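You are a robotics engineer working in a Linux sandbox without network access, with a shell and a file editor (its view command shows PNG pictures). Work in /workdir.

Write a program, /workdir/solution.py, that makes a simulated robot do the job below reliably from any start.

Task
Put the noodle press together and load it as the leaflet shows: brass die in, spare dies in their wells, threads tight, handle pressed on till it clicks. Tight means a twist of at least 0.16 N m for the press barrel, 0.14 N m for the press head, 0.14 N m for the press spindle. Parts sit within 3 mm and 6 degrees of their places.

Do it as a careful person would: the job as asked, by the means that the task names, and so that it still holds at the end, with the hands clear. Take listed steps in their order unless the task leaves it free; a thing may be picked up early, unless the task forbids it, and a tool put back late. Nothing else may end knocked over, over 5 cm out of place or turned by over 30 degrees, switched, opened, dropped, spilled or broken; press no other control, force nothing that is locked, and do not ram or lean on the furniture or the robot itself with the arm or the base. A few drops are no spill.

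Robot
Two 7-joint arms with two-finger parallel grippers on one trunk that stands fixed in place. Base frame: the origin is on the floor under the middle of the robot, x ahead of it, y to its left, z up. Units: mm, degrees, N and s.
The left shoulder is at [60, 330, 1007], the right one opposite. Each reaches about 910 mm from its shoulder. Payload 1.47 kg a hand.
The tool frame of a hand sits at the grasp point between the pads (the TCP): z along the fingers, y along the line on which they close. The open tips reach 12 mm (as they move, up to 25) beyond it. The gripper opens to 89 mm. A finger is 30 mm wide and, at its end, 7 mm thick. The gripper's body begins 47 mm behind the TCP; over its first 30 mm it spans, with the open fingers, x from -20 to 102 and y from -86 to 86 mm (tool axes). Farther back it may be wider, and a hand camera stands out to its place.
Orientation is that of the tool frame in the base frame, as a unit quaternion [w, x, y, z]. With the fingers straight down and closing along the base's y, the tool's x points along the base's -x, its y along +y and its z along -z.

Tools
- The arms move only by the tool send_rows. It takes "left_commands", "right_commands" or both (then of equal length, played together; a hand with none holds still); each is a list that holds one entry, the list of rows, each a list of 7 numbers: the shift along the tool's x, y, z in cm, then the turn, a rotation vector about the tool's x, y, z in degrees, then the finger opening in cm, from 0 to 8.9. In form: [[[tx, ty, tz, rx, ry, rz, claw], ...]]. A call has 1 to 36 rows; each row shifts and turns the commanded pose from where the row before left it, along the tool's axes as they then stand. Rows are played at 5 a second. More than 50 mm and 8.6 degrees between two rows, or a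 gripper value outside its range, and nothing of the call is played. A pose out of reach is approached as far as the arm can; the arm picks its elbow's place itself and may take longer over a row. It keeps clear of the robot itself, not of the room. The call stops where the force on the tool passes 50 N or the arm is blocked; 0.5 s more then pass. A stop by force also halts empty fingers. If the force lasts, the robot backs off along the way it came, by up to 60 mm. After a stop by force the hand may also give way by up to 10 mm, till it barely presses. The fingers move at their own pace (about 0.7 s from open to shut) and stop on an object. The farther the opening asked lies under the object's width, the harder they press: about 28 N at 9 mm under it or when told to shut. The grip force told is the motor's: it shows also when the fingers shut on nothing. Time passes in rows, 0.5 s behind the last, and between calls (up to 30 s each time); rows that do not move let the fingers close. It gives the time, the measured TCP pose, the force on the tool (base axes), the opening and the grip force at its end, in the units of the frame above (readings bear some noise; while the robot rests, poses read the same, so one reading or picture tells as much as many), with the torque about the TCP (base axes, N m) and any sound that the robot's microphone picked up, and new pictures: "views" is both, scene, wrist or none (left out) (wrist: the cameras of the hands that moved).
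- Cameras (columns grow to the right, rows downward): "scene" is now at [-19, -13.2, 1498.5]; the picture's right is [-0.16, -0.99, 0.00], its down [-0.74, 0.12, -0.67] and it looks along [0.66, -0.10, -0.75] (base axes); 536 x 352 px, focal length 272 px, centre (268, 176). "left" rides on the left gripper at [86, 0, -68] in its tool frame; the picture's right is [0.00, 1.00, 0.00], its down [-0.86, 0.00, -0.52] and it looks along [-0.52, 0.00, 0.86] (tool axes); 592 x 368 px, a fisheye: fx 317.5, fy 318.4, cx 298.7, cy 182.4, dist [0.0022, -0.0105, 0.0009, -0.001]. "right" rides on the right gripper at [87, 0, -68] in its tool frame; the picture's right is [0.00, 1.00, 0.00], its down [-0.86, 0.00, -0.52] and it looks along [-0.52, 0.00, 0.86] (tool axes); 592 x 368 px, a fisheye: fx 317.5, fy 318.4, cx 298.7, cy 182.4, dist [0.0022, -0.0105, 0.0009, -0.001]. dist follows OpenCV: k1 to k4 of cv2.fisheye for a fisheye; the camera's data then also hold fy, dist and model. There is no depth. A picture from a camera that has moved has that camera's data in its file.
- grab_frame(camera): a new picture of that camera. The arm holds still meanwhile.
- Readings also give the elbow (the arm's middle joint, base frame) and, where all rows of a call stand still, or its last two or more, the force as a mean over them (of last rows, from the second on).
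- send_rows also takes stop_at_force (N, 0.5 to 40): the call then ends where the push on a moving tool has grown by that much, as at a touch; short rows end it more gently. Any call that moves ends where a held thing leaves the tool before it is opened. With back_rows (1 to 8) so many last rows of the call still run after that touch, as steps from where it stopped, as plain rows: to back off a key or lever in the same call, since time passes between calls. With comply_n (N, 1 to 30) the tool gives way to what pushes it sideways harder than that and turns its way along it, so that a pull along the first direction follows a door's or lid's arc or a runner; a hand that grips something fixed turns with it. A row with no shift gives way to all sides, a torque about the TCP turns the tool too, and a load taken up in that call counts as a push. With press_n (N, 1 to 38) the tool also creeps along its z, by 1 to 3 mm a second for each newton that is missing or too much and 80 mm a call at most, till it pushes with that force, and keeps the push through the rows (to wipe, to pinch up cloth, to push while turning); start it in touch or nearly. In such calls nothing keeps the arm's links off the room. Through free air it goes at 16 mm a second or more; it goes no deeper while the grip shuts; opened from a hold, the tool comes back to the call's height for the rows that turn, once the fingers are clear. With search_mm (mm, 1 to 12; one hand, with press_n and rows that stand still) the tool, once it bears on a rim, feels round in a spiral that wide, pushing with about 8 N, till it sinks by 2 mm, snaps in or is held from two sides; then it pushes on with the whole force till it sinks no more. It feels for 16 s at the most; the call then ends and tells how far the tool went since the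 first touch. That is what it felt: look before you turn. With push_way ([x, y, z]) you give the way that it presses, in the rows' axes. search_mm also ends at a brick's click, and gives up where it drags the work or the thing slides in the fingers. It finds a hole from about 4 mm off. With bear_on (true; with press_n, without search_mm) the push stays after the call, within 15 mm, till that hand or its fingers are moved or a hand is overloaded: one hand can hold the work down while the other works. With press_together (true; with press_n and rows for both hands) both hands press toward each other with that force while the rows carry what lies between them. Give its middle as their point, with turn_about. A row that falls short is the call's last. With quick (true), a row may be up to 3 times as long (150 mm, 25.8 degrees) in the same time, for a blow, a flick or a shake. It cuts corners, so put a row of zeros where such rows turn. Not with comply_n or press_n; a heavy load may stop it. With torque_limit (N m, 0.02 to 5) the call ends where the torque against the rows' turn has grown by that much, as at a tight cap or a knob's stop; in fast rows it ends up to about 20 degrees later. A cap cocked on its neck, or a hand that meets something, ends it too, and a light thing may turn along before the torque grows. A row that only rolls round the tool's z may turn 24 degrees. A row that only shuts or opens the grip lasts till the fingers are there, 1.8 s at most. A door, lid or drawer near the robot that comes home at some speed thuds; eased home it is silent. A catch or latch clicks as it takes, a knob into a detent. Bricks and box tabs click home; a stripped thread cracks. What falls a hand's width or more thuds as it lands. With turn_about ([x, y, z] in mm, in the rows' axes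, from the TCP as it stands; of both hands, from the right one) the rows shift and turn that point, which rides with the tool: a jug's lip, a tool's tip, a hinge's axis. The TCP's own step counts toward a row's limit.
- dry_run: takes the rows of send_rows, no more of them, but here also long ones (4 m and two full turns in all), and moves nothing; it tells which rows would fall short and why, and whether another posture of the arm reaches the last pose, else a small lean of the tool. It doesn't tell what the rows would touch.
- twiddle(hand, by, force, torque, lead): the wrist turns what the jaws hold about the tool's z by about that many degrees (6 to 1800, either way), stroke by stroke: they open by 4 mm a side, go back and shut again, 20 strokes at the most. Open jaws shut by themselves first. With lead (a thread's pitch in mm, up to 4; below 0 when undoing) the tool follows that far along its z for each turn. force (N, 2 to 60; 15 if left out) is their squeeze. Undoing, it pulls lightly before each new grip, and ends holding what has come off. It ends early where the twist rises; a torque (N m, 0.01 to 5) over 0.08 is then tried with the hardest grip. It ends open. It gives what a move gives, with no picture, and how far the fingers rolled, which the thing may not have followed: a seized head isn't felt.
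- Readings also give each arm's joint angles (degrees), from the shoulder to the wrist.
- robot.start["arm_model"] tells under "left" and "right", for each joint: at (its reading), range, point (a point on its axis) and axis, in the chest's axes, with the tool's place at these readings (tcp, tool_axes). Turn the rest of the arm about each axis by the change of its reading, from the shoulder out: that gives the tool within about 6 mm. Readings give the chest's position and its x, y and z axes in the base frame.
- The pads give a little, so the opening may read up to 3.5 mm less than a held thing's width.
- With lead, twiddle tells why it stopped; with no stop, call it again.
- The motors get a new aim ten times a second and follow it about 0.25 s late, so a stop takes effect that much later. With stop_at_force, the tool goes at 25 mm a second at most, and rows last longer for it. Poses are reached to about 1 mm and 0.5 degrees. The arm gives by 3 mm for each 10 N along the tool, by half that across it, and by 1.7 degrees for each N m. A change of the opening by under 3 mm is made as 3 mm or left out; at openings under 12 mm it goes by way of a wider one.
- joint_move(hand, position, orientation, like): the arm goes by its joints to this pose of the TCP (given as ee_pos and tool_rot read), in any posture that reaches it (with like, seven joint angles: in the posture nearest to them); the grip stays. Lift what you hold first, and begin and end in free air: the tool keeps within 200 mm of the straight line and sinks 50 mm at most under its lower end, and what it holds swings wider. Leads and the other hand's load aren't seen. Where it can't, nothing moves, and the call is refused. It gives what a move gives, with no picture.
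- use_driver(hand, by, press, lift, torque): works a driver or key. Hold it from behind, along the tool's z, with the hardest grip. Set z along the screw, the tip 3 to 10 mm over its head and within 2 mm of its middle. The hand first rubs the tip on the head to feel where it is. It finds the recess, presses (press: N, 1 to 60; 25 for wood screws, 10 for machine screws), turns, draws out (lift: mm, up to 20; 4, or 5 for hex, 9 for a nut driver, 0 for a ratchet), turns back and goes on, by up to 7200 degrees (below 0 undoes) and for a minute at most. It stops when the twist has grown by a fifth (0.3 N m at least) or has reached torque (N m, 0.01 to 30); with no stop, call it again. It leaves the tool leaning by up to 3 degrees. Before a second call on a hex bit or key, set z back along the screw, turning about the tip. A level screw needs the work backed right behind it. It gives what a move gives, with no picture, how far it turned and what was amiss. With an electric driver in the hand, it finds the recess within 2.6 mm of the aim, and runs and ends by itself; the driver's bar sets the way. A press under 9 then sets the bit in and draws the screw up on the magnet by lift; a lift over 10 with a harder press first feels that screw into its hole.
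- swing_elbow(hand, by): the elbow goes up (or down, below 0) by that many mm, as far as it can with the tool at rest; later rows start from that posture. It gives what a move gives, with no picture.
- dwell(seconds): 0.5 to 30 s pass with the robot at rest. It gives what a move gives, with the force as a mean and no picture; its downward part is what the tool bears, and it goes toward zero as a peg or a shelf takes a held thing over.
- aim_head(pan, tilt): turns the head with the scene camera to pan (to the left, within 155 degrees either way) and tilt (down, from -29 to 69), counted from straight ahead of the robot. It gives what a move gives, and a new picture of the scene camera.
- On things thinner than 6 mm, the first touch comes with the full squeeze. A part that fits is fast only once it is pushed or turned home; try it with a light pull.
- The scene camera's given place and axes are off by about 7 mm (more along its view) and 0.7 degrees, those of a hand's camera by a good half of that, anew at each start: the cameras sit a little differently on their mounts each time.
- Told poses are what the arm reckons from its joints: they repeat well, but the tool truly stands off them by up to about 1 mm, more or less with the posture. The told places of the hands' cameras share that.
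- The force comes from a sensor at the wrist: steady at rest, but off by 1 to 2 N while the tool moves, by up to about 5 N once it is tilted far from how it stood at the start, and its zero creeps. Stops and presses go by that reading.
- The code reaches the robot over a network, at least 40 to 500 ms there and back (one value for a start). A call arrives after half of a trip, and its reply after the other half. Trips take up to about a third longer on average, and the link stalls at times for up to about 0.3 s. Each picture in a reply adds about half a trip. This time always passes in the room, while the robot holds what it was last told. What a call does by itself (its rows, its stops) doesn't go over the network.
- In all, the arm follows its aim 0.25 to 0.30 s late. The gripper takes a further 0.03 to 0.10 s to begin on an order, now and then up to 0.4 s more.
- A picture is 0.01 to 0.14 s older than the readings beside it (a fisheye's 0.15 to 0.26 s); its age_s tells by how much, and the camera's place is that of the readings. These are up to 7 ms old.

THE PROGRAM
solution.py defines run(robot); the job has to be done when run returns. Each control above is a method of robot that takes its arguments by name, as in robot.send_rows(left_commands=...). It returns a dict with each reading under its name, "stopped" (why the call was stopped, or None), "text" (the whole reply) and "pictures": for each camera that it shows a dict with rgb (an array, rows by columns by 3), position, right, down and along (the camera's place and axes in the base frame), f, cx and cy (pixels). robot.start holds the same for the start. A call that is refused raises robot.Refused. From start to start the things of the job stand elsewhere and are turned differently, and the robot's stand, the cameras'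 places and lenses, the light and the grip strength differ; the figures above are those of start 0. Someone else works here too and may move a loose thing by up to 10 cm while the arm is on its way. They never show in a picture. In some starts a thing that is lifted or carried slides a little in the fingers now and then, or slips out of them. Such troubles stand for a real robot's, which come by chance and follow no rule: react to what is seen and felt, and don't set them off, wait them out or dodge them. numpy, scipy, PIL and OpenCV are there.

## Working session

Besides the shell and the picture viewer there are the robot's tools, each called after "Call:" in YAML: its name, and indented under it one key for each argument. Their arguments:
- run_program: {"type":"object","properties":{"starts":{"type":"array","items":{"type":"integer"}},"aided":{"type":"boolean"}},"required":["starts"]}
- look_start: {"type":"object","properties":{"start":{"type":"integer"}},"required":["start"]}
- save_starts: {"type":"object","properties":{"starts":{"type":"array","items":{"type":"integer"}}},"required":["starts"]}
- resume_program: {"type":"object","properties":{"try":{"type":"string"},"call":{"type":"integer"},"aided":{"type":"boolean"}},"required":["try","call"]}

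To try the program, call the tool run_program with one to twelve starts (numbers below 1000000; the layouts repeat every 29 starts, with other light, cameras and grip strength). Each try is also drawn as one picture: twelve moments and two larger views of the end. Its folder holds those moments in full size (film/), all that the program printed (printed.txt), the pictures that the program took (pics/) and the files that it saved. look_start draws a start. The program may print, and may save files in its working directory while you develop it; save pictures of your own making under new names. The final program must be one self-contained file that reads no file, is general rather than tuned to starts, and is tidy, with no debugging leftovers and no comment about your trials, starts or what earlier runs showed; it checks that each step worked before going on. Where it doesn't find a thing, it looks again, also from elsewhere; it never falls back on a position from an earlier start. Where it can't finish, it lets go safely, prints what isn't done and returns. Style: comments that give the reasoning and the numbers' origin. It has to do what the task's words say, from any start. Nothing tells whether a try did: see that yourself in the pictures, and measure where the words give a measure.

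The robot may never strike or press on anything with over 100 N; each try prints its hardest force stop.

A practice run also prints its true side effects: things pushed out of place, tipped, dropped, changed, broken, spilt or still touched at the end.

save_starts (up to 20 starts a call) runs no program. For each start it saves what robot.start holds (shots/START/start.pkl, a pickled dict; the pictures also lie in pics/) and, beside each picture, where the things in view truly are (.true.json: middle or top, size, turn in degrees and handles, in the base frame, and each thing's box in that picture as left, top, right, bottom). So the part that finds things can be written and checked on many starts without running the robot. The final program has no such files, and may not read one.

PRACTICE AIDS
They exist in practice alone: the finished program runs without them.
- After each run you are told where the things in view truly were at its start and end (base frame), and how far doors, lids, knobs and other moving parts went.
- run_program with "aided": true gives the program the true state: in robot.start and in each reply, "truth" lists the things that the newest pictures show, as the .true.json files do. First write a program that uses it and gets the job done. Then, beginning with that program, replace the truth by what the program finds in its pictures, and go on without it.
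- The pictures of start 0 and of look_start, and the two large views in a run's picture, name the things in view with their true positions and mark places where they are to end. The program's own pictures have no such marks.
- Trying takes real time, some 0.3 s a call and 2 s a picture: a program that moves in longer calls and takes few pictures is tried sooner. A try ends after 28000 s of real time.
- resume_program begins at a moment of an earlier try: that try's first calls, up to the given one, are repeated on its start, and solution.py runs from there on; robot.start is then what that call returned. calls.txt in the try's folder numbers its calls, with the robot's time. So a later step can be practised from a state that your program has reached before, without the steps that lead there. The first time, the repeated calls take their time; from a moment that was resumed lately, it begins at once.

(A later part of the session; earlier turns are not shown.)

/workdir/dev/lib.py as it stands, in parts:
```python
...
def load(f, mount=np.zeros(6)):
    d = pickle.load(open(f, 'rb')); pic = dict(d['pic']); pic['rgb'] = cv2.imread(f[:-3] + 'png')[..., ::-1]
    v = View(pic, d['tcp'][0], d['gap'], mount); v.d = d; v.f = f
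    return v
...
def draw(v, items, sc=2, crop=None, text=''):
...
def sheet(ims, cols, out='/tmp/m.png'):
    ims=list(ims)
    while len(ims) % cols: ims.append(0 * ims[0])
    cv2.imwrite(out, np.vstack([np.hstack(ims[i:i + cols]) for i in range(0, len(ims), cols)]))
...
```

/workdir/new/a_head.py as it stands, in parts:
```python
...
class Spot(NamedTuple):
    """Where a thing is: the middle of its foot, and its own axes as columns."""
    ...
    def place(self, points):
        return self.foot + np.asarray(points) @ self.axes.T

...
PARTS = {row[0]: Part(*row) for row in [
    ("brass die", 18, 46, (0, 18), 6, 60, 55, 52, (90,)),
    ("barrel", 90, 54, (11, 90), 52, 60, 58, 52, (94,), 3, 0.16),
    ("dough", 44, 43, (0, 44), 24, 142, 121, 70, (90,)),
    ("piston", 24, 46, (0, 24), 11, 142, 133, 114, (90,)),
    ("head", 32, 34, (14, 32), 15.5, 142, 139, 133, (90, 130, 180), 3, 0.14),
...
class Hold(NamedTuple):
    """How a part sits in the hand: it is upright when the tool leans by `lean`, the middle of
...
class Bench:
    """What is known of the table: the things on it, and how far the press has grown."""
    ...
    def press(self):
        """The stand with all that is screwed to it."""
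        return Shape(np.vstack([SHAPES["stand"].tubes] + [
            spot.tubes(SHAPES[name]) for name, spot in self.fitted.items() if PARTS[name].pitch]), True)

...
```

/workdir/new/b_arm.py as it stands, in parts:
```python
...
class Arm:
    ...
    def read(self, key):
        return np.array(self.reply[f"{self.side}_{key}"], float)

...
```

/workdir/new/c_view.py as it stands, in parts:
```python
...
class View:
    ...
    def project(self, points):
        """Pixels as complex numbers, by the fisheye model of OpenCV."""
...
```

Call:
run_program:
  starts: [0]
  aided: true

```text
start 0: the program ran to its end; ended at 1324 s after 790 calls; force stops 1, the hardest at 59 N; side effects: none; picture: runs/029_start0/film.png
truly, at the start (base frame, mm): noodle press stand middle [725.0, -60.0, 765.0], turned -88.0 degrees; brass die middle [622.0, 111.0, 744.0], turned -110.0 degrees; dough roll middle [583.0, -119.0, 757.0], turned -107.0 degrees; press piston middle [604.0, -409.0, 747.0], turned -78.0 degrees; silver die middle [548.0, -282.0, 744.0], turned -118.0 degrees; black die middle [706.0, 161.0, 744.0], turned -52.0 degrees; press barrel middle [748.0, 262.0, 780.0], turned -84.0 degrees; press head middle [834.0, 158.0, 751.0], turned -66.0 degrees; press spindle middle [765.0, -365.0, 773.0], turned -90.0 degrees; press handle middle [696.0, -242.0, 745.0], turned -103.0 degrees
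truly, at the end (base frame, mm): noodle press stand middle [725.0, -60.0, 765.0], turned -88.0 degrees; silver die middle [716.0, -131.0, 757.0], turned -104.0 degrees; black die middle [711.0, 10.0, 757.0], turned -97.0 degrees; press barrel middle [725.0, -60.0, 833.0], turned -60.0 degrees; press head middle [725.0, -60.0, 885.0], turned -37.0 degrees; press spindle middle [725.0, -60.0, 911.0], turned -101.0 degrees; press handle middle [725.0, -60.0, 947.0], turned 171.0 degrees
Trouble: the handle is no longer where it was.
Trouble: the black die does not sit in its place.
Trouble: the black die does not sit in its place.
Trouble: the black die slipped out of the left hand.
Trouble: the black die does not sit in its place.
Trouble: the black die does not sit in its place.
Trouble: the black die does not sit in its place.
Trouble: the black die slipped out of the left hand.
Trouble: the black die slipped out of the hand.
Trouble: the black die slipped out of the left hand.
Not done: black die.
```

```bash
cd /workdir/runs/029_start0; wc log.txt; grep -v '^ ' log.txt | cut -c1-200
```

```text
  623  8768 53240 log.txt
* v008_l_survey_ survey stand [725.9 -58.6 735.0] err[0.9 1.4 0.0] leaflet [ 880.0 -162.0  735.0]
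* calibrate n6 mount[-2.2  0.7 -6.8 -0.3  0.1 -0.3] err[0.5 1.3 1.3] z736.3
* calibrate n6 mount[-2.3  1.8 -3.7 -0.4  0.4 -0.3] err[-0.9 -0.4 -0.4] z734.6
* plan brass die left lean19 tilt0 take340 foot[-13.4   0.0  30.6] put[726.5 -61.8 823.8] h-30 l19 sw0 real83
* v021_l_pick_brass_die locate lk0.81 err[-0.5 -0.5  0.4]
* v022_l_pick_brass_die locate lk0.73 err[ 0.8 -0.2  0.4]
* v023_l_pick_brass_die locate lk0.57 err[ 0.9 -0.9  0.4]
* v024_l_fetch_brass_die slide lk0.69 by[0.0 0.0 0.0] err[ 0.2 -0.4  0.4]
* v024_l_fetch_brass_die refit lk0.69 err[-0.7  0.0  0.4]
* v025_l_set_in_brass_die refit lk0.69 err[-0.7 -0.2  0.4]
* v025_l_set_in_brass_die seated True lk0.80 true [725.0, -60.0, 796.0] 0 stand [725.0, -60.0, 765.0]
* plan barrel left lean25 tilt0 take350 foot[-31.3   0.0  72.1] put[722.3 -60.5 872.0] h10 l25 sw80 real108
* v026_l_pick_barrel locate lk0.79 err[-0.2 -1.2  0.4]
* v027_l_pick_barrel locate lk0.66 err[ 0.2 -0.7  0.4]
* v028_l_pick_barrel locate lk0.59 err[ 0.4 -0.8  0.4]
* v029_l_fetch_barrel slide lk0.37 by[0.0 0.0 0.0] err[1.6 0.2 1.4]
* v029_l_fetch_barrel refit lk0.61 err[-1.1 -0.3  0.4]
* plan barrel left lean28 tilt0 take0 foot[-35.7   0.0  70.4] put[722.4 -60.8 872.4] h20 l28 sw100 real150
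* v030_l_screw_on_barrel refit lk0.57 err[-1.0 -0.8  0.4]
* tighten True {'barrel': np.float64(0.26157527215694165)} [10s]
* plan dough right lean10 tilt0 take20 foot[-7.8  0.0 49.5] put[723.2 -61.1 906.6] h22 l10 sw0 real252
* v031_r_pick_dough locate lk0.60 err[0.8 0.8 0.4]
* v032_r_pick_dough locate lk0.58 err[0.5 0.7 0.4]
* v033_r_pick_dough locate lk0.44 err[-0.2  1.5  0.4]
* v034_r_fetch_dough slide lk0.34 by[0.0 0.0 0.0] err[-0.1  1.0  0.8]
* v034_r_fetch_dough refit lk0.63 err[0.3 1.1 0.4]
* v035_r_set_in_dough refit lk0.56 err[0.2 1.0 0.4]
* v035_r_set_in_dough seated True lk0.51 true [725.0, -59.0, 827.0] 0 stand [725.0, -60.0, 765.0]
* plan piston right lean10 tilt0 take350 foot[-8.6  0.0 35.9] put[727.2 -58.1 905.3] h22 l10 sw0 real281
* v036_r_pick_piston locate lk0.81 err[1.2 1.1 0.4]
* v037_r_pick_piston locate lk0.74 err[0.8 0.5 0.4]
* v038_r_pick_piston locate lk0.62 err[0.8 0.0 0.4]
* v039_r_fetch_piston slide lk0.67 by[0.0 0.0 0.0] err[-0.4  0.6  0.9]
* v039_r_fetch_piston refit lk0.62 err[0.3 0.5 0.4]
* v040_r_set_in_piston refit lk0.56 err[-0.1  0.9  0.4]
* v040_r_set_in_piston seated True lk0.76 true [724.0, -59.0, 861.0] 0 stand [725.0, -60.0, 765.0]
* plan head left lean28 tilt0 take350 foot[-19.3   0.0  39.9] put[723.3 -59.4 918.7] h10 l28 sw80 real304
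* v041_l_pick_head locate lk0.72 err[-0.3 -0.5  0.4]
* v042_l_pick_head locate lk0.71 err[-0.3 -0.8  0.4]
* v043_l_pick_head locate lk0.66 err[-0.1 -0.9  0.4]
* v044_l_fetch_head slide lk0.62 by[0.0 0.0 0.0] err[-0.1 -0.8  0.0]
* v044_l_fetch_head refit lk0.61 err[-0.6 -0.3  0.4]
* plan head left lean31 tilt0 take0 foot[-20.8   0.0  39.3] put[722.1 -61.1 918.8] h20 l31 sw100 real341
* v045_l_screw_on_head refit lk0.60 err[-0.9 -0.4  0.4]
* tighten True {'barrel': np.float64(0.26157527215694165), 'head': np.float64(0.251859591348326)} [13s]
* plan spindle right lean16 tilt0 take0 foot[-17.1   0.0  66.3] put[723.5 -62.2 961.9] h72 l16 sw100 real464
* v046_r_pick_spindle locate lk0.56 err[1.2 0.5 0.4]
* v047_r_pick_spindle locate lk0.52 err[0.6 0.3 0.4]
* v048_r_pick_spindle locate lk0.52 err[0.8 0.2 0.4]
* v049_r_fetch_spindle slide lk0.52 by[0.0 0.0 0.0] err[0.3 1.0 0.2]
* v049_r_fetch_spindle refit lk0.59 err[-0.2  0.7  0.4]
* plan spindle right lean22 tilt0 take0 foot[-23.2   0.0  64.9] put[724.4 -62.1 962.3] h82 l22 sw120 real513
* v050_r_screw_on_spindle refit lk0.56 err[-0.4  1.2  0.4]
* tighten True {'barrel': np.float64(0.26157527215694165), 'head': np.float64(0.251859591348326), 'spindle': np.float64(0.23049488701511625)} [58s]
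* plan handle right lean22 tilt0 take0 foot[-11.2   0.0  29.6] put[724.5 -59.5 970.1] h77 l22 sw110 real757
* v051_r_pick_handle locate lk0.54 err[0.3 0.6 0.4] tilt 0/0 way 77/-103.0
* v052_r_pick_handle locate lk0.01 err[ 65.3 -13.4   0.4] tilt 0/0 way -262/-103.0
!! Trouble: the handle is no longer where it was.
* v060_l_survey_ survey stand [724.7 -60.5 735.4] err[-0.3 -0.5  0.4] leaflet [ 877.0 -162.0  735.4]
* plan handle right lean22 tilt0 take0 foot[-11.2   0.0  29.6] put[724.6 -61.2 970.1] h77 l22 sw110 real783
* v061_r_pick_handle locate lk0.55 err[0.4 0.7 0.4] tilt 0/0 way 77/-103.0
* v062_r_pick_handle locate lk0.56 err[0.7 1.2 0.4] tilt 0/0 way 77/-103.0
* v063_r_pick_handle locate lk0.52 err[0.7 1.0 0.4] tilt 0/0 way 77/-103.0
* v064_r_fetch_handle slide lk0.54 by[0.0 0.0 0.0] err[-0.4  1.6  1.3] tilt 0/0 way 77/-103.0
* v064_r_fetch_handle refit lk0.49 err[-0.3  1.4  0.4]
* tighten True {'barrel': np.float64(0.26157527215694165), 'head': np.float64(0.251859591348326), 'spindle': np.float64(0.23049488701511625)}
* plan black die left lean-22 tilt0 take100 foot[14.4  0.0 30.4] put[710.0   8.9 782.1] h92 l-22 sw0 real888
* v065_l_pick_black_die locate lk0.81 err[-0.5 -0.5  0.4]
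* v066_l_pick_black_die locate lk0.75 err[ 0.0 -0.4  0.4]
* v067_l_pick_black_die locate lk0.55 err[-0.6 -0.5  0.4]
* v068_l_fetch_black_die slide lk0.55 by[0.0 0.0 0.0] err[ 0.1 -0.9  0.3]
* v068_l_fetch_black_die refit lk0.49 err[-1.2 -1.3  0.4]
* v069_l_set_in_black_die refit lk0.53 err[-0.9 -6.2  0.4]
* v069_l_set_in_black_die seated False lk0.74 true [709.0, 9.0, 757.0] 0 stand [725.0, -60.0, 765.0]
!! Trouble: the black die does not sit in its place.
* v077_r_survey_ survey stand [724.9 -59.8 735.4] err[-0.1  0.2  0.4] leaflet [ 877.0 -165.0  735.4]
* plan black die left lean-22 tilt0 take100 foot[14.4  0.0 30.4] put[710.7   7.7 782.1] h92 l-22 sw0 real941
* v078_l_pick_black_die locate lk0.76 err[-0.3  0.5  2.4]
* v079_l_pick_black_die locate lk0.67 err[-0.6  1.3  2.4]
* v080_l_pick_black_die locate lk0.43 err[-0.7  3.1  2.4]
* v081_l_fetch_black_die slide lk0.40 by[0.0 0.0 0.0] err[-0.1  2.9  2.5]
* v081_l_fetch_black_die refit lk0.52 err[-1.2  2.5  0.4]
* v082_l_set_in_black_die refit lk0.52 err[-1.0 -6.5  0.4]
* v082_l_set_in_black_die seated False lk0.73 true [710.0, 10.0, 757.0] 0 stand [725.0, -60.0, 765.0]
!! Trouble: the black die does not sit in its place.
* v090_r_survey_ survey stand [724.8 -60.1 735.4] err[-0.2 -0.1  0.4] leaflet [ 877.0 -165.0  735.4]
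* plan black die left lean-22 tilt0 take100 foot[14.4  0.0 30.4] put[710.4   7.4 782.1] h92 l-22 sw0 real1015
* v091_l_pick_black_die locate lk0.70 err[-0.7  0.7  2.4]
* v092_l_pick_black_die locate lk0.62 err[-0.5  2.2  2.4]
* v093_l_pick_black_die locate lk0.47 err[-1.3  3.2  2.4]
!! Trouble: the black die slipped out of the left hand.
* v101_r_survey_ survey stand [725.4 -59.4 735.4] err[0.4 0.6 0.4] leaflet [ 877.0 -162.0  735.4]
* plan black die left lean-22 tilt0 take100 foot[14.4  0.0 30.4] put[710.6   8.0 782.1] h92 l-22 sw0 real1057
* v102_l_pick_black_die locate lk0.76 err[-0.5  0.4  2.4]
* v103_l_pick_black_die locate lk0.67 err[-0.7  1.6  2.4]
* v104_l_pick_black_die locate lk0.46 err[-0.5  2.8  2.4]
* v105_l_fetch_black_die slide lk0.46 by[0.0 0.0 0.0] err[-0.2  2.5  2.4]
* v105_l_fetch_black_die refit lk0.52 err[-1.3  2.3  0.4]
* v106_l_set_in_black_die refit lk0.54 err[-0.7 -5.6  0.4]
* v106_l_set_in_black_die seated False lk0.75 true [710.0, 9.0, 757.0] 0 stand [725.0, -60.0, 765.0]
!! Trouble: the black die does not sit in its place.
* v114_r_survey_ survey stand [724.8 -60.0 735.4] err[-0.2  0.0  0.4] leaflet [ 877.0 -162.0  735.4]
* plan black die left lean-22 tilt0 take100 foot[14.4  0.0 30.4] put[710.5   7.5 782.1] h92 l-22 sw0 real1111
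* v115_l_pick_black_die locate lk0.75 err[-0.3  0.8  2.4]
* v116_l_pick_black_die locate lk0.64 err[-0.4  1.7  2.4]
* v117_l_pick_black_die locate lk0.46 err[-0.7  3.0  2.4]
* v118_l_fetch_black_die slide lk0.40 by[0.0 0.0 0.0] err[-0.5  3.9  1.8]
* v118_l_fetch_black_die refit lk0.51 err[-1.2  2.7  0.4]
* v119_l_set_in_black_die refit lk0.53 err[-0.7 -6.2  0.4]
* v119_l_set_in_black_die seated False lk0.75 true [710.0, 9.0, 757.0] 0 stand [725.0, -60.0, 765.0]
!! Trouble: the black die does not sit in its place.
* v127_r_survey_ survey stand [724.9 -59.8 735.4] err[-0.1  0.2  0.4] leaflet [ 877.0 -165.0  735.4]
* plan black die left lean-22 tilt0 take100 foot[14.4  0.0 30.4] put[710.3   7.6 782.1] h92 l-22 sw0 real1166
* v128_l_pick_black_die locate lk0.76 err[-0.5  0.3  2.4]
* v129_l_pick_black_die locate lk0.68 err[-1.4  0.9  2.4]
* v130_l_pick_black_die locate lk0.47 err[-0.2  2.8  2.4]
* v131_l_fetch_black_die slide lk0.44 by[0.0 0.0 0.0] err[-0.5  3.2  2.5]
* v131_l_fetch_black_die refit lk0.51 err[-1.3  2.5  0.4]
* v132_l_set_in_black_die refit lk0.54 err[-0.7 -4.7  0.4]
* v132_l_set_in_black_die seated False lk0.74 true [710.0, 9.0, 757.0] 0 stand [725.0, -60.0, 765.0]
!! Trouble: the black die does not sit in its place.
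* v140_r_survey_ survey stand [725.0 -59.5 735.4] err[0.0 0.5 0.4] leaflet [ 877.0 -162.0  735.4]
* plan black die left lean-22 tilt0 take100 foot[14.4  0.0 30.4] put[710.2   7.8 782.1] h93 l-22 sw0 real1220
* v141_l_pick_black_die locate lk0.76 err[-0.0  0.6  2.4]
* v142_l_pick_black_die locate lk0.66 err[-0.4  1.6  2.4]
* v143_l_pick_black_die locate lk0.46 err[-0.6  2.9  2.4]
!! Trouble: the black die slipped out of the left hand.
* v151_r_survey_ survey stand [724.7 -59.8 735.4] err[-0.3  0.2  0.4] leaflet [ 877.0 -165.0  735.4]
* plan black die left lean-22 tilt0 take100 foot[14.4  0.0 30.4] put[710.3   7.7 782.1] h92 l-22 sw0 real1262
* v152_l_pick_black_die locate lk0.73 err[-1.5  2.0  2.4]
* v153_l_pick_black_die locate lk0.64 err[-1.4  2.0  2.4]
* v154_l_pick_black_die locate lk0.41 err[-2.6  2.7  2.4]
* v155_l_fetch_black_die slide lk0.39 by[1.5 0.0 3.7] err[-0.9  2.4  4.1]
* v155_l_fetch_black_die refit lk0.52 err[-1.4  2.3  0.4]
!! Trouble: the black die slipped out of the hand.
* plan silver die right lean-22 tilt0 take260 foot[14.4  0.0 30.4] put[ 714.2 -126.1  782.1] h-88 l-22 sw0 real1291
!! Trouble: the black die slipped out of the left hand.
* v163_r_survey_ survey stand [726.0 -60.0 735.4] err[1.0 0.0 0.4] leaflet [ 877.0 -165.0  735.4]
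* plan silver die right lean-22 tilt0 take260 foot[14.4  0.0 30.4] put[ 716.5 -128.3  782.1] h-88 l-22 sw0 real1322
* v164_r_pick_silver_die locate lk0.61 err[ 0.1 -0.8  0.4]
* v165_r_pick_silver_die locate lk0.55 err[-0.6 -2.2  0.4]
* v166_r_pick_silver_die locate lk0.52 err[0.2 0.2 0.4]
* v167_r_fetch_silver_die slide lk0.62 by[0.0 0.0 0.0] err[-0.8  0.7 -0.2]
* v167_r_fetch_silver_die refit lk0.48 err[-0.2 -3.0  0.4]
* v168_r_set_in_silver_die refit lk0.55 err[ 0.5 -3.2  0.4]
* v168_r_set_in_silver_die seated True lk0.73 true [716.0, -131.0, 757.0] 0 stand [725.0, -60.0, 765.0]
!! Not done: black die.
```

View /workdir/runs/029_start0/film.png

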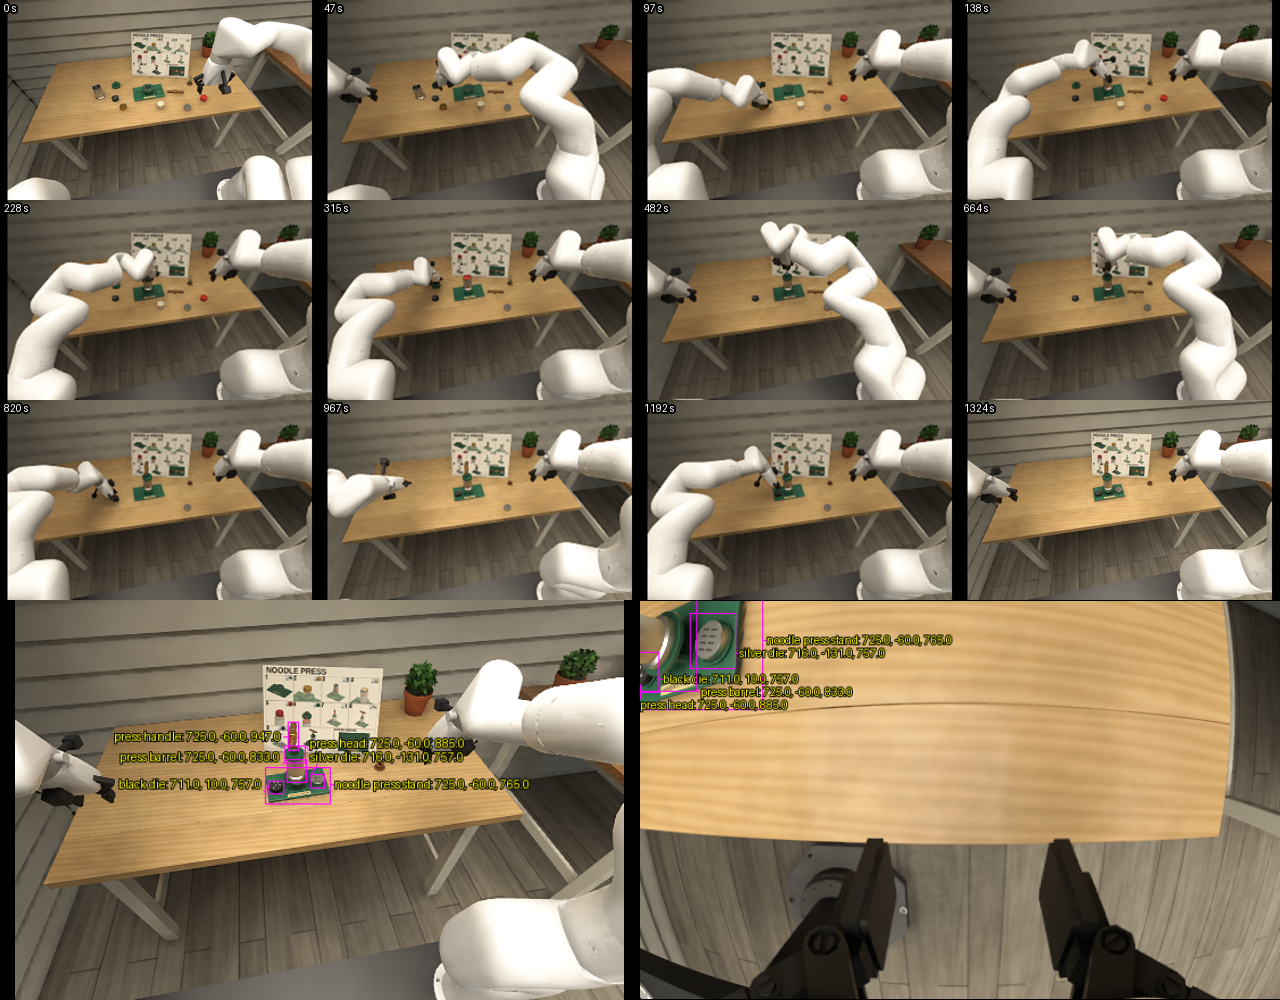

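```bash
cd /workdir/runs/029_start0; grep -n "v064\|v065\|v069" log.txt | cut -c1-60; awk '/v064_r_fetch_handle slide/,/v077/' log.txt | cut -c1-150
```

```text
340:* v064_r_fetch_handle slide lk0.54 by[0.0 0.0 0.0] err[-
341:* v064_r_fetch_handle refit lk0.49 err[-0.3  1.4  0.4]
390:* v065_l_pick_black_die locate lk0.81 err[-0.5 -0.5  0.4
408:* v069_l_set_in_black_die refit lk0.53 err[-0.9 -6.2  0.
409:* v069_l_set_in_black_die seated False lk0.74 true [709.
* v064_r_fetch_handle slide lk0.54 by[0.0 0.0 0.0] err[-0.4  1.6  1.3] tilt 0/0 way 77/-103.0
* v064_r_fetch_handle refit lk0.49 err[-0.3  1.4  0.4]
 fetch<fit_handle t741 r n4 h77 l22 d[ 0.7 -0.6  0.2] F[ 0.4 -0.1 -0.9] Tz0.02 g26.0/27 foot234.2  
 lower<key t742 r n2 h77 l22 d[ 0.2  0.3 -0.4] F[ 0.4  0.1 -0.7] Tz0.03 g26.0/28 foot218.6  
 lower<key t743 r n1 h77 l22 d[ 0.2  0.3 -0.4] F[ 0.5  0.1 -0.6] Tz0.03 g26.0/28 foot218.6  
 lower<key t744 r n1 h77 l22 d[ 0.2 -0.9  0.4] F[ 0.4 -0.2 -0.8] Tz0.03 g26.0/28 foot219.4  
 lower<key t746 r n14 h77 l22 d[0.0 0.0 0.0] F[1.3 0.1 0.3] Tz0.02 g26.0/28 foot212.2  the force on the tool changed by as much as was a 
 key<fit_handle t748 r n1 h77 l22 d[ 0.1 -0.0  2.2] F[ 0.4 -0.2  3.2] Tz0.03 g26.0/28 foot211.4  
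 turn<key t749 r n1 h73 l22 d[ 0.1 -0.2  2.2] F[1.2 0.7 3.1] Tz0.05 g26.0/28 foot211.4  
 turn<key t750 r n1 h70 l22 d[ 0.2 -0.2  2.3] F[ 0.7 -0.3  3.5] Tz0.04 g26.0/28 foot211.5  
 turn<key t751 r n1 h65 l22 d[ 0.2 -0.1  2.4] F[1.5 0.1 3.3] Tz0.04 g26.0/28 foot211.6  
 turn<key t752 r n1 h62 l22 d[ 0.3 -0.2  2.4] F[0.3 0.0 3.7] Tz0.04 g26.0/28 foot211.6  
 turn<key t754 r n1 h58 l22 d[ 0.4 -0.2  2.4] F[ 0.5 -0.6  3.7] Tz0.03 g26.0/28 foot211.6  
 turn<key t755 r n1 h54 l22 d[ 0.3 -0.2  2.5] F[1.9 0.3 3.5] Tz0.01 g26.0/28 foot211.7  
 turn<key t756 r n1 h49 l22 d[ 0.4 -0.3  2.6] F[1.4 0.4 3.5] Tz0.02 g26.0/28 foot211.8  
 turn<key t757 r n1 h46 l22 d[ 0.5 -0.4  2.6] F[ 0.4 -0.1  4.0] Tz0.02 g26.0/28 foot211.8  
 turn<key t758 r n1 h42 l22 d[ 0.5 -0.3  2.7] F[2.5 0.5 3.3] Tz0.01 g26.0/28 foot211.9  
 turn<key t760 r n1 h38 l23 d[ 0.4 -0.3  2.8] F[2.7 0.4 3.5] Tz0.01 g26.0/28 foot212.0  
 turn<key t761 r n1 h34 l23 d[ 0.6 -0.5  2.8] F[1.9 0.1 3.3] Tz0.01 g26.0/28 foot212.0  
 turn<key t762 r n1 h30 l23 d[ 0.3 -0.4  2.8] F[2.4 0.5 3.8] Tz-0.01 g26.0/27 foot212.0  
 turn<key t763 r n1 h26 l23 d[ 0.5 -0.6  2.8] F[2.0 0.5 3.6] Tz-0.01 g26.0/28 foot212.0  
 turn<key t764 r n1 h22 l23 d[ 0.3 -0.5  2.8] F[2.1 0.7 3.9] Tz-0.01 g26.0/28 foot212.0  
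 turn<key t766 r n1 h18 l23 d[ 0.4 -0.4  2.8] F[2.1 0.8 3.9] Tz-0.01 g26.0/28 foot212.0  
 turn<key t767 r n1 h15 l22 d[ 0.5 -0.6  2.6] F[2.1 0.5 4.1] Tz-0.01 g26.0/28 foot211.8  
 turn<key t768 r n1 h10 l22 d[0.4 0.1 2.6] F[2.4 0.8 3.6] Tz-0.02 g26.0/27 foot211.8  
 turn<key t769 r n1 h7 l23 d[ 0.7 -0.0  2.4] F[1.9 0.5 3.7] Tz-0.03 g26.0/28 foot211.6  
 turn<key t770 r n1 h2 l22 d[ 0.9 -0.0  2.2] F[1.8 0.6 3.8] Tz-0.03 g26.0/28 foot211.4  
 turn<key t772 r n1 h-1 l23 d[ 0.6 -0.0  2.1] F[1.9 0.9 3.6] Tz-0.03 g26.0/28 foot211.3  
 turn<key t773 r n1 h-5 l22 d[0.5 0.1 2.1] F[2.4 0.6 4.0] Tz-0.03 g26.0/28 foot211.3  
 turn<key t774 r n1 h-9 l22 d[ 0.8 -0.8 -1.8] F[2.3 0.4 1.7] Tz-0.04 g26.0/28 foot207.4  
 key<fit_handle t776 r n6 h-10 l22 d[-0.1 -0.3  3.5] F[ 3.1 -0.5  3.1] Tz-0.04 g26.0/28 foot202.5  
* tighten True {'barrel': np.float64(0.26157527215694165), 'head': np.float64(0.251859591348326), 'spindle': np.float64(0.23049488701511625)}
 let_go<fit_handle t778 r n0 h-9 l22 d[ 0.0 -0.4  3.5] F[0.4 0.5 0.7] Tz-0.03 g37.9/0 foot202.5  
 let_go<fit_handle t780 r n3 h-9 l22 d[-1.5  1.7 -1.8] F[0.1 0.5 0.6] Tz-0.04 g37.9/0  
 click<fit_handle t783 r n0 h22 l14 d[0.0 0.0 0.1] F[0.3 0.3 0.6] Tz-0.01 g0.0/22  
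 click<fit_handle t786 r n15 h22 l14 d[0.0 0.0 0.0] F[0.0 0.3 1.2] Tz0.00 g0.0/22  the force on the tool changed by as much as was a 
 click<fit_handle t787 r n1 h22 l14 d[ 0.6 -0.7  2.4] F[0.5 0.2 3.6] Tz0.00 g0.0/22  
 click<fit_handle t789 r n1 h22 l14 d[ 0.6 -0.6  5.3] F[-0.2  0.1  6.4] Tz0.00 g0.0/22  
 click<fit_handle t790 r n1 h22 l14 d[ 0.9 -0.5  8.3] F[-0.8 -0.2  9.3] Tz0.00 g0.0/22  
 click<fit_handle t792 r n1 h22 l14 d[ 1.0 -0.3 11.4] F[-0.6 -0.5 11.8] Tz-0.01 g0.0/22  
 click<fit_handle t793 r n1 h22 l15 d[ 1.1 -0.1 14.3] F[-1.4 -0.8 14.8] Tz-0.01 g0.0/22  
 click<fit_handle t794 r n1 h22 l15 d[ 1.4  0.0 17.3] F[-1.0 -0.0 18.0] Tz0.01 g0.0/22  
 click<fit_handle t796 r n1 h22 l15 d[ 1.7  0.1 20.3] F[-1.7 -0.3 21.0] Tz0.00 g0.0/22  
 click<fit_handle t797 r n1 h22 l15 d[ 2.0  0.1 23.2] F[-1.2 -0.6 23.6] Tz0.00 g0.0/22  
 click<fit_handle t799 r n1 h22 l15 d[ 2.4  0.3 26.2] F[-1.9 -0.9 26.6] Tz-0.01 g0.0/22  
 click<fit_handle t800 r n1 h22 l16 d[ 2.7  0.5 29.1] F[-0.5 -1.0 28.9] Tz0.00 g0.0/22  
 click<fit_handle t801 r n1 h22 l16 d[ 2.6  0.5 31.9] F[-1.7 -0.8 31.0] Tz0.00 g0.0/22  snap
 click<fit_handle t803 r n5 h22 l14 d[ 0.6  0.0 -1.2] F[0.3 0.2 0.7] Tz0.00 g0.0/22  
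* plan black die left lean-22 tilt0 take100 foot[14.4  0.0 30.4] put[710.0   8.9 782.1] h92 l-22 sw0 real888
   TRUTH MOVED handle [743.0, -113.0, 984.0] [725.0, -60.0, 947.0] 0
* v065_l_pick_black_die locate lk0.81 err[-0.5 -0.5  0.4]
* v066_l_pick_black_die locate lk0.75 err[ 0.0 -0.4  0.4]
 pick<fetch t816 l n1 h100 l-22 d[ 0.1  0.2 -0.1] F[ 0.1 -0.5 -0.5] Tz0.04 g63.1/0  
 pick<fetch t818 l n4 h100 l-22 d[ 0.3  0.6 -0.6] F[ 0.0 -0.6 -0.3] Tz0.03 g63.1/0  
 pick<fetch t819 l n1 h100 l-22 d[ 0.2 -0.6  0.6] F[-0.2 -0.7 -0.6] Tz0.05 g63.1/0  
 pick<fetch t820 l n1 h100 l-22 d[-0.6 -0.4 -0.4] F[ 0.1 -0.5 -0.6] Tz0.02 g63.1/0  
 pick<fetch t821 l n0 h100 l-22 d[-0.6 -0.4 -0.2] F[ 0.2 -0.6 -0.5] Tz0.02 g45.6/28  
* v067_l_pick_black_die locate lk0.55 err[-0.6 -0.5  0.4]
 pick<fetch t823 l n3 h100 l-22 d[ 0.0  0.2 -0.1] F[-0.1 -0.6 -1.0] Tz0.02 g45.6/28 foot21.9  
* v068_l_fetch_black_die slide lk0.55 by[0.0 0.0 0.0] err[ 0.1 -0.9  0.3]
* v068_l_fetch_black_die refit lk0.49 err[-1.2 -1.3  0.4]
 fetch<set_in t827 l n1 h92 l-22 d[ 0.4 -0.3 -0.1] F[ 0.0 -0.6 -0.8] Tz0.02 g45.6/28 foot34.9  
 lower<set_in t828 l n2 h92 l-22 d[-0.4  0.3  0.2] F[-0.1 -0.5 -0.9] Tz0.03 g45.6/28 foot20.2  
 lower<set_in t830 l n1 h93 l-22 d[0.9 0.2 0.2] F[-0.3 -0.6 -0.7] Tz0.03 g45.6/27 foot20.2  
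 lower<set_in t830 l n1 h92 l-22 d[-0.5 -0.1 -0.4] F[-0.1 -0.6 -0.9] Tz0.02 g45.6/27 foot19.7  
 lower<set_in t832 l n7 h92 l-22 d[0.0 0.0 0.0] F[ 0.2 -0.4 -0.2] Tz0.02 g45.6/27 foot13.0  the force on the tool changed by as much as was a 
 let_go<set_in t834 l n0 h92 l-22 d[ 0.0 -0.1  0.1] F[ 0.0 -0.6 -0.3] Tz0.02 g58.4/0 foot13.1  
 let_go<set_in t835 l n3 h92 l-22 d[-0.0 -0.2  0.7] F[-0.1 -0.6 -0.3] Tz0.02 g58.4/0  
* v069_l_set_in_black_die refit lk0.53 err[-0.9 -6.2  0.4]
* v069_l_set_in_black_die seated False lk0.74 true [709.0, 9.0, 757.0] 0 stand [725.0, -60.0, 765.0]
!! Trouble: the black die does not sit in its place.
 free_hand t839 l n0 h92 l-22 d[-0.1 -0.1  0.0] F[-0.1 -0.6 -0.5] Tz0.01 g70.4/0  
 free_hand t841 l n5 h92 l-22 d[0.6 0.4 0.2] F[-0.1 -0.7 -0.5] Tz0.03 g70.4/0  
* v077_r_survey_ survey stand [724.9 -59.8 735.4] err[-0.1  0.2  0.4] leaflet [ 877.0 -165.0  735.4]
```

```bash
cd /workdir; export OMP_NUM_THREADS=1 OPENBLAS_NUM_THREADS=1; cat >> dev/lib.py <<'E'
def state(f):
    """(view, bench, hold) as they were when this picture was taken"""
    f = glob.glob('/workdir/runs/' + f + '*.pkl')[0] if not f.endswith('.pkl') else f
    d = pickle.load(open(f, 'rb')); v = load(f, d['mount'] if d['mount'] is not None else np.zeros(6))
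    b = Bench(); b.table = d['table']; b.stand = d['stand'] and Spot(*d['stand']); b.leaflet = d['leaflet'] and Spot(*d['leaflet'])
    b.loose = {k: Spot(*s) for k, s in d['loose'].items()}; b.fitted = {k: Spot(*s) for k, s in d['fitted'].items()}
    return v, b, d['hold'] and Hold(PARTS[d['hold'][0]], *d['hold'][1:])
E
cat > /tmp/a.py <<'E'
exec(open('/workdir/dev/lib.py').read())
ims=[]
for n in ('v068','v069','v167','v168'):
    v,b,h=state('029_start0/'+n)
    t=v.d['known']['stand']; ts=b.stand._replace(foot=np.array([*t['centre'][:2],b.table]))
    ims.append(draw(v,[(b.press(),ts)],1.3))
sheet(ims,2)
E
python3 /tmp/a.py
```

```text
(no output)
```

View /tmp/m.png

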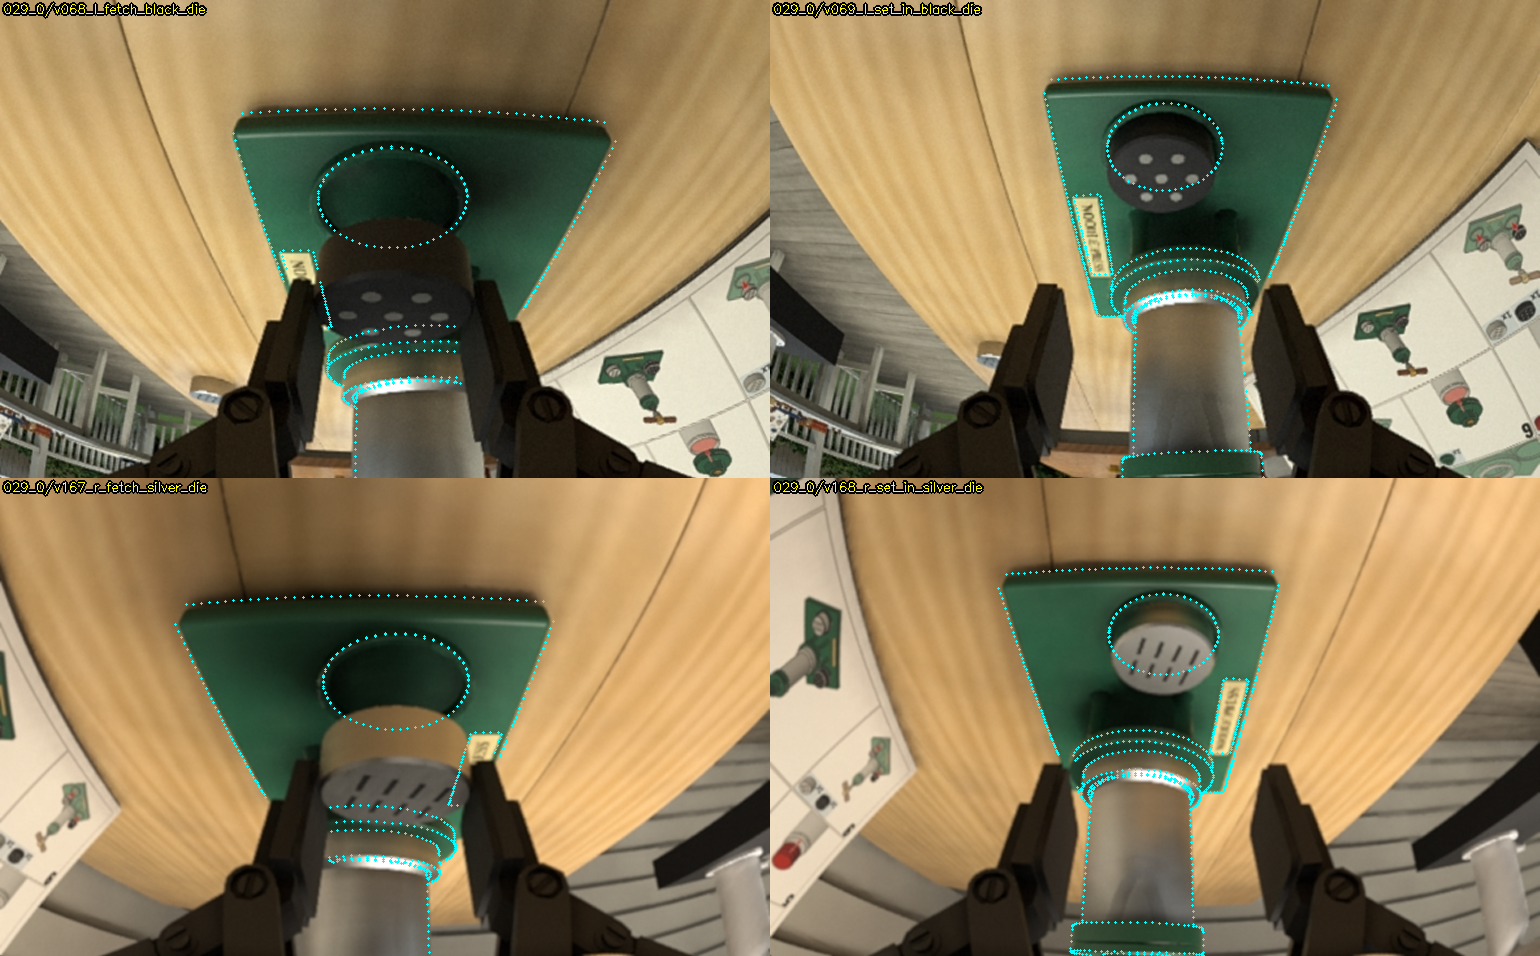

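```bash
cd /workdir; export OMP_NUM_THREADS=1 OPENBLAS_NUM_THREADS=1; cat > /tmp/a.py <<'E'
exec(open('/workdir/dev/lib.py').read())
ims=[]
for n,(x0,y0) in (('v068',(170,70)),('v167',(120,70))):
    v,b,h=state('029_start0/'+n)
    t=v.d['known']['stand']; ts=b.stand._replace(foot=np.array([*t['centre'][:2],735.0]))
    im=np.ascontiguousarray(v.picture['rgb'][...,::-1]); im=np.uint8(255*(im/255.)**0.6)
    sc=5; im=cv2.resize(im,None,fx=sc,fy=sc,interpolation=cv2.INTER_CUBIC)
    s=1 if n=='v068' else -1
    for z,c in ((0,(0,0,255)),(2.5,(0,255,255)),(10.8,(255,255,0))):
        for u in v.project(ts.place([(x,s*101.5,z) for x in range(-60,61,10)]+[(sx*61.6,s*y,z) for y in range(50,102,10) for sx in (-1,1)])):
            cv2.circle(im,(int((u.real+.5)*sc),int((u.imag+.5)*sc)),2,c,-1)
    for r,z,c in ((25.6,14.1,(255,0,255)),(23,13,(0,255,0))):
      for u in v.project(ts.place([(-11.8+r*np.cos(a),s*69.9+r*np.sin(a),z) for a in np.arange(0,6.28,.3)])):
            cv2.circle(im,(int((u.real+.5)*sc),int((u.imag+.5)*sc)),2,c,-1)
    ims.append(im[y0*sc:(y0+130)*sc,x0*sc:(x0+320)*sc])
sheet(ims,1)
E
python3 /tmp/a.py; grep -n "force stop\|passed 50\|over 50" runs/029_start0/log.txt | head; grep -i "stop\|50 N" runs/029_start0/calls.txt | grep -v "stop_at" | head -5; tail -60 runs/029_start0/log.txt | head -40 | cut -c1-170
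```

```text
 free_hand t1190 l n0 h100 l-22 d[ 0.0  0.0 -0.1] F[-0.2 -0.4 -0.8] Tz0.03 g22.0/0 foot36.5  
 free_hand t1192 l n5 h100 l-22 d[-0.1 -0.2  0.2] F[-0.3 -0.3 -0.9] Tz0.02 g22.0/0  
* v151_r_survey_ survey stand [724.7 -59.8 735.4] err[-0.3  0.2  0.4] leaflet [ 877.0 -165.0  735.4]
     silver die [ 547.4 -281.4  735.4] t0 err[-0.6  0.6  0.4]
     holder [ 767.0 -364.4  735.4] t0 
     black die [710.5  10.7 750.4] t0 err[-0.5  1.7  2.4] [6s]
* plan black die left lean-22 tilt0 take100 foot[14.4  0.0 30.4] put[710.3   7.7 782.1] h92 l-22 sw0 real1262
* v152_l_pick_black_die locate lk0.73 err[-1.5  2.0  2.4]
* v153_l_pick_black_die locate lk0.64 err[-1.4  2.0  2.4]
 pick<fetch t1229 l n1 h100 l-22 d[ 0.3 -0.1 -0.9] F[ 0.0 -0.4 -0.8] Tz0.01 g62.9/0  
 pick<fetch t1231 l n4 h100 l-22 d[-0.3  0.1  0.5] F[-0.1 -0.5 -0.7] Tz0.03 g62.9/0  
 pick<fetch t1232 l n1 h100 l-22 d[ 0.6  0.1 -0.2] F[ 0.0 -0.4 -0.7] Tz0.02 g62.9/0  
 pick<fetch t1233 l n1 h100 l-22 d[-0.6 -0.2 -0.2] F[-0.1 -0.3 -0.6] Tz0.02 g62.9/0  
 pick<fetch t1234 l n0 h100 l-22 d[-0.4 -0.2 -0.1] F[-0.1 -0.2 -0.7] Tz0.02 g45.2/28  
* v154_l_pick_black_die locate lk0.41 err[-2.6  2.7  2.4]
 pick<fetch t1236 l n3 h100 l-22 d[0.6 0.5 0.8] F[-0.1 -0.3 -1.1] Tz0.01 g44.8/27 foot37.8  
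* v155_l_fetch_black_die slide lk0.39 by[1.5 0.0 3.7] err[-0.9  2.4  4.1]
* v155_l_fetch_black_die refit lk0.52 err[-1.4  2.3  0.4]
 fetch<set_in t1239 l n1 h92 l-22 d[ 0.2 -0.2 -0.3] F[-0.1 -0.4 -1.1] Tz0.00 g44.8/27 foot34.7  
 lower<set_in t1241 l n2 h92 l-22 d[-0.6  0.2  0.4] F[-0.1 -0.3 -1.2] Tz0.02 g44.8/27 foot20.4  
 lower<set_in t1242 l n1 h92 l-22 d[0.0 0.0 0.0] F[-19.7   3.9  18.9] Tz0.06 g8.8/27 foot34.1  the held thing left the tool; the commanded pose  
 lower<set_in t1243 l n1 h92 l-22 d[0.0 0.0 0.0] F[-0.6 -0.3 -2.7] Tz0.03 g0.0/21 foot29.5  the force on the tool passed its limit at 59 N (t 
 lower<set_in t1246 l n14 h92 l-22 d[0.0 0.0 0.0] F[-0.3  0.1 -0.2] Tz0.02 g0.0/22 foot20.8  the force on the tool changed by as much as was a 
!! Trouble: the black die slipped out of the hand.
* plan silver die right lean-22 tilt0 take260 foot[14.4  0.0 30.4] put[ 714.2 -126.1  782.1] h-88 l-22 sw0 real1291
!! Trouble: the black die slipped out of the left hand.
 free_hand t1254 l n0 h0 l20 d[ 0.2 -0.2  0.0] F[-0.3  0.1 -1.1] Tz0.01 g12.0/0 foot213.8  
 free_hand t1256 l n5 h0 l20 d[ 0.0 -0.3  0.2] F[-0.2  0.2 -1.3] Tz-0.01 g12.0/0  
   TRUTH MOVED black die [711.0, 7.0, 776.0] [711.0, 10.0, 757.0] 0
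* v163_r_survey_ survey stand [726.0 -60.0 735.4] err[1.0 0.0 0.4] leaflet [ 877.0 -165.0  735.4]
     silver die [ 548.8 -281.3  735.4] t0 err[0.8 0.7 0.4]
     holder [ 766.9 -364.2  735.4] t0 
     black die [711.2  11.4 750.4] t0 err[0.2 1.4 2.4] [7s]
* plan silver die right lean-22 tilt0 take260 foot[14.4  0.0 30.4] put[ 716.5 -128.3  782.1] h-88 l-22 sw0 real1322
* v164_r_pick_silver_die locate lk0.61 err[ 0.1 -0.8  0.4]
* v165_r_pick_silver_die locate lk0.55 err[-0.6 -2.2  0.4]
 pick<fetch t1290 r n1 h-100 l-22 d[-0.2 -0.8 -0.1] F[ 1.3  0.0 -0.1] Tz0.11 g63.1/0  
 pick<fetch t1291 r n4 h-100 l-22 d[-0.2  0.4 -0.2] F[ 1.2 -0.1  0.4] Tz0.07 g63.1/0  
 pick<fetch t1293 r n0 h-100 l-22 d[0.4 0.5 0.2] F[1.3 0.2 0.3] Tz0.08 g46.1/28  
* v166_r_pick_silver_die locate lk0.52 err[0.2 0.2 0.4]
```

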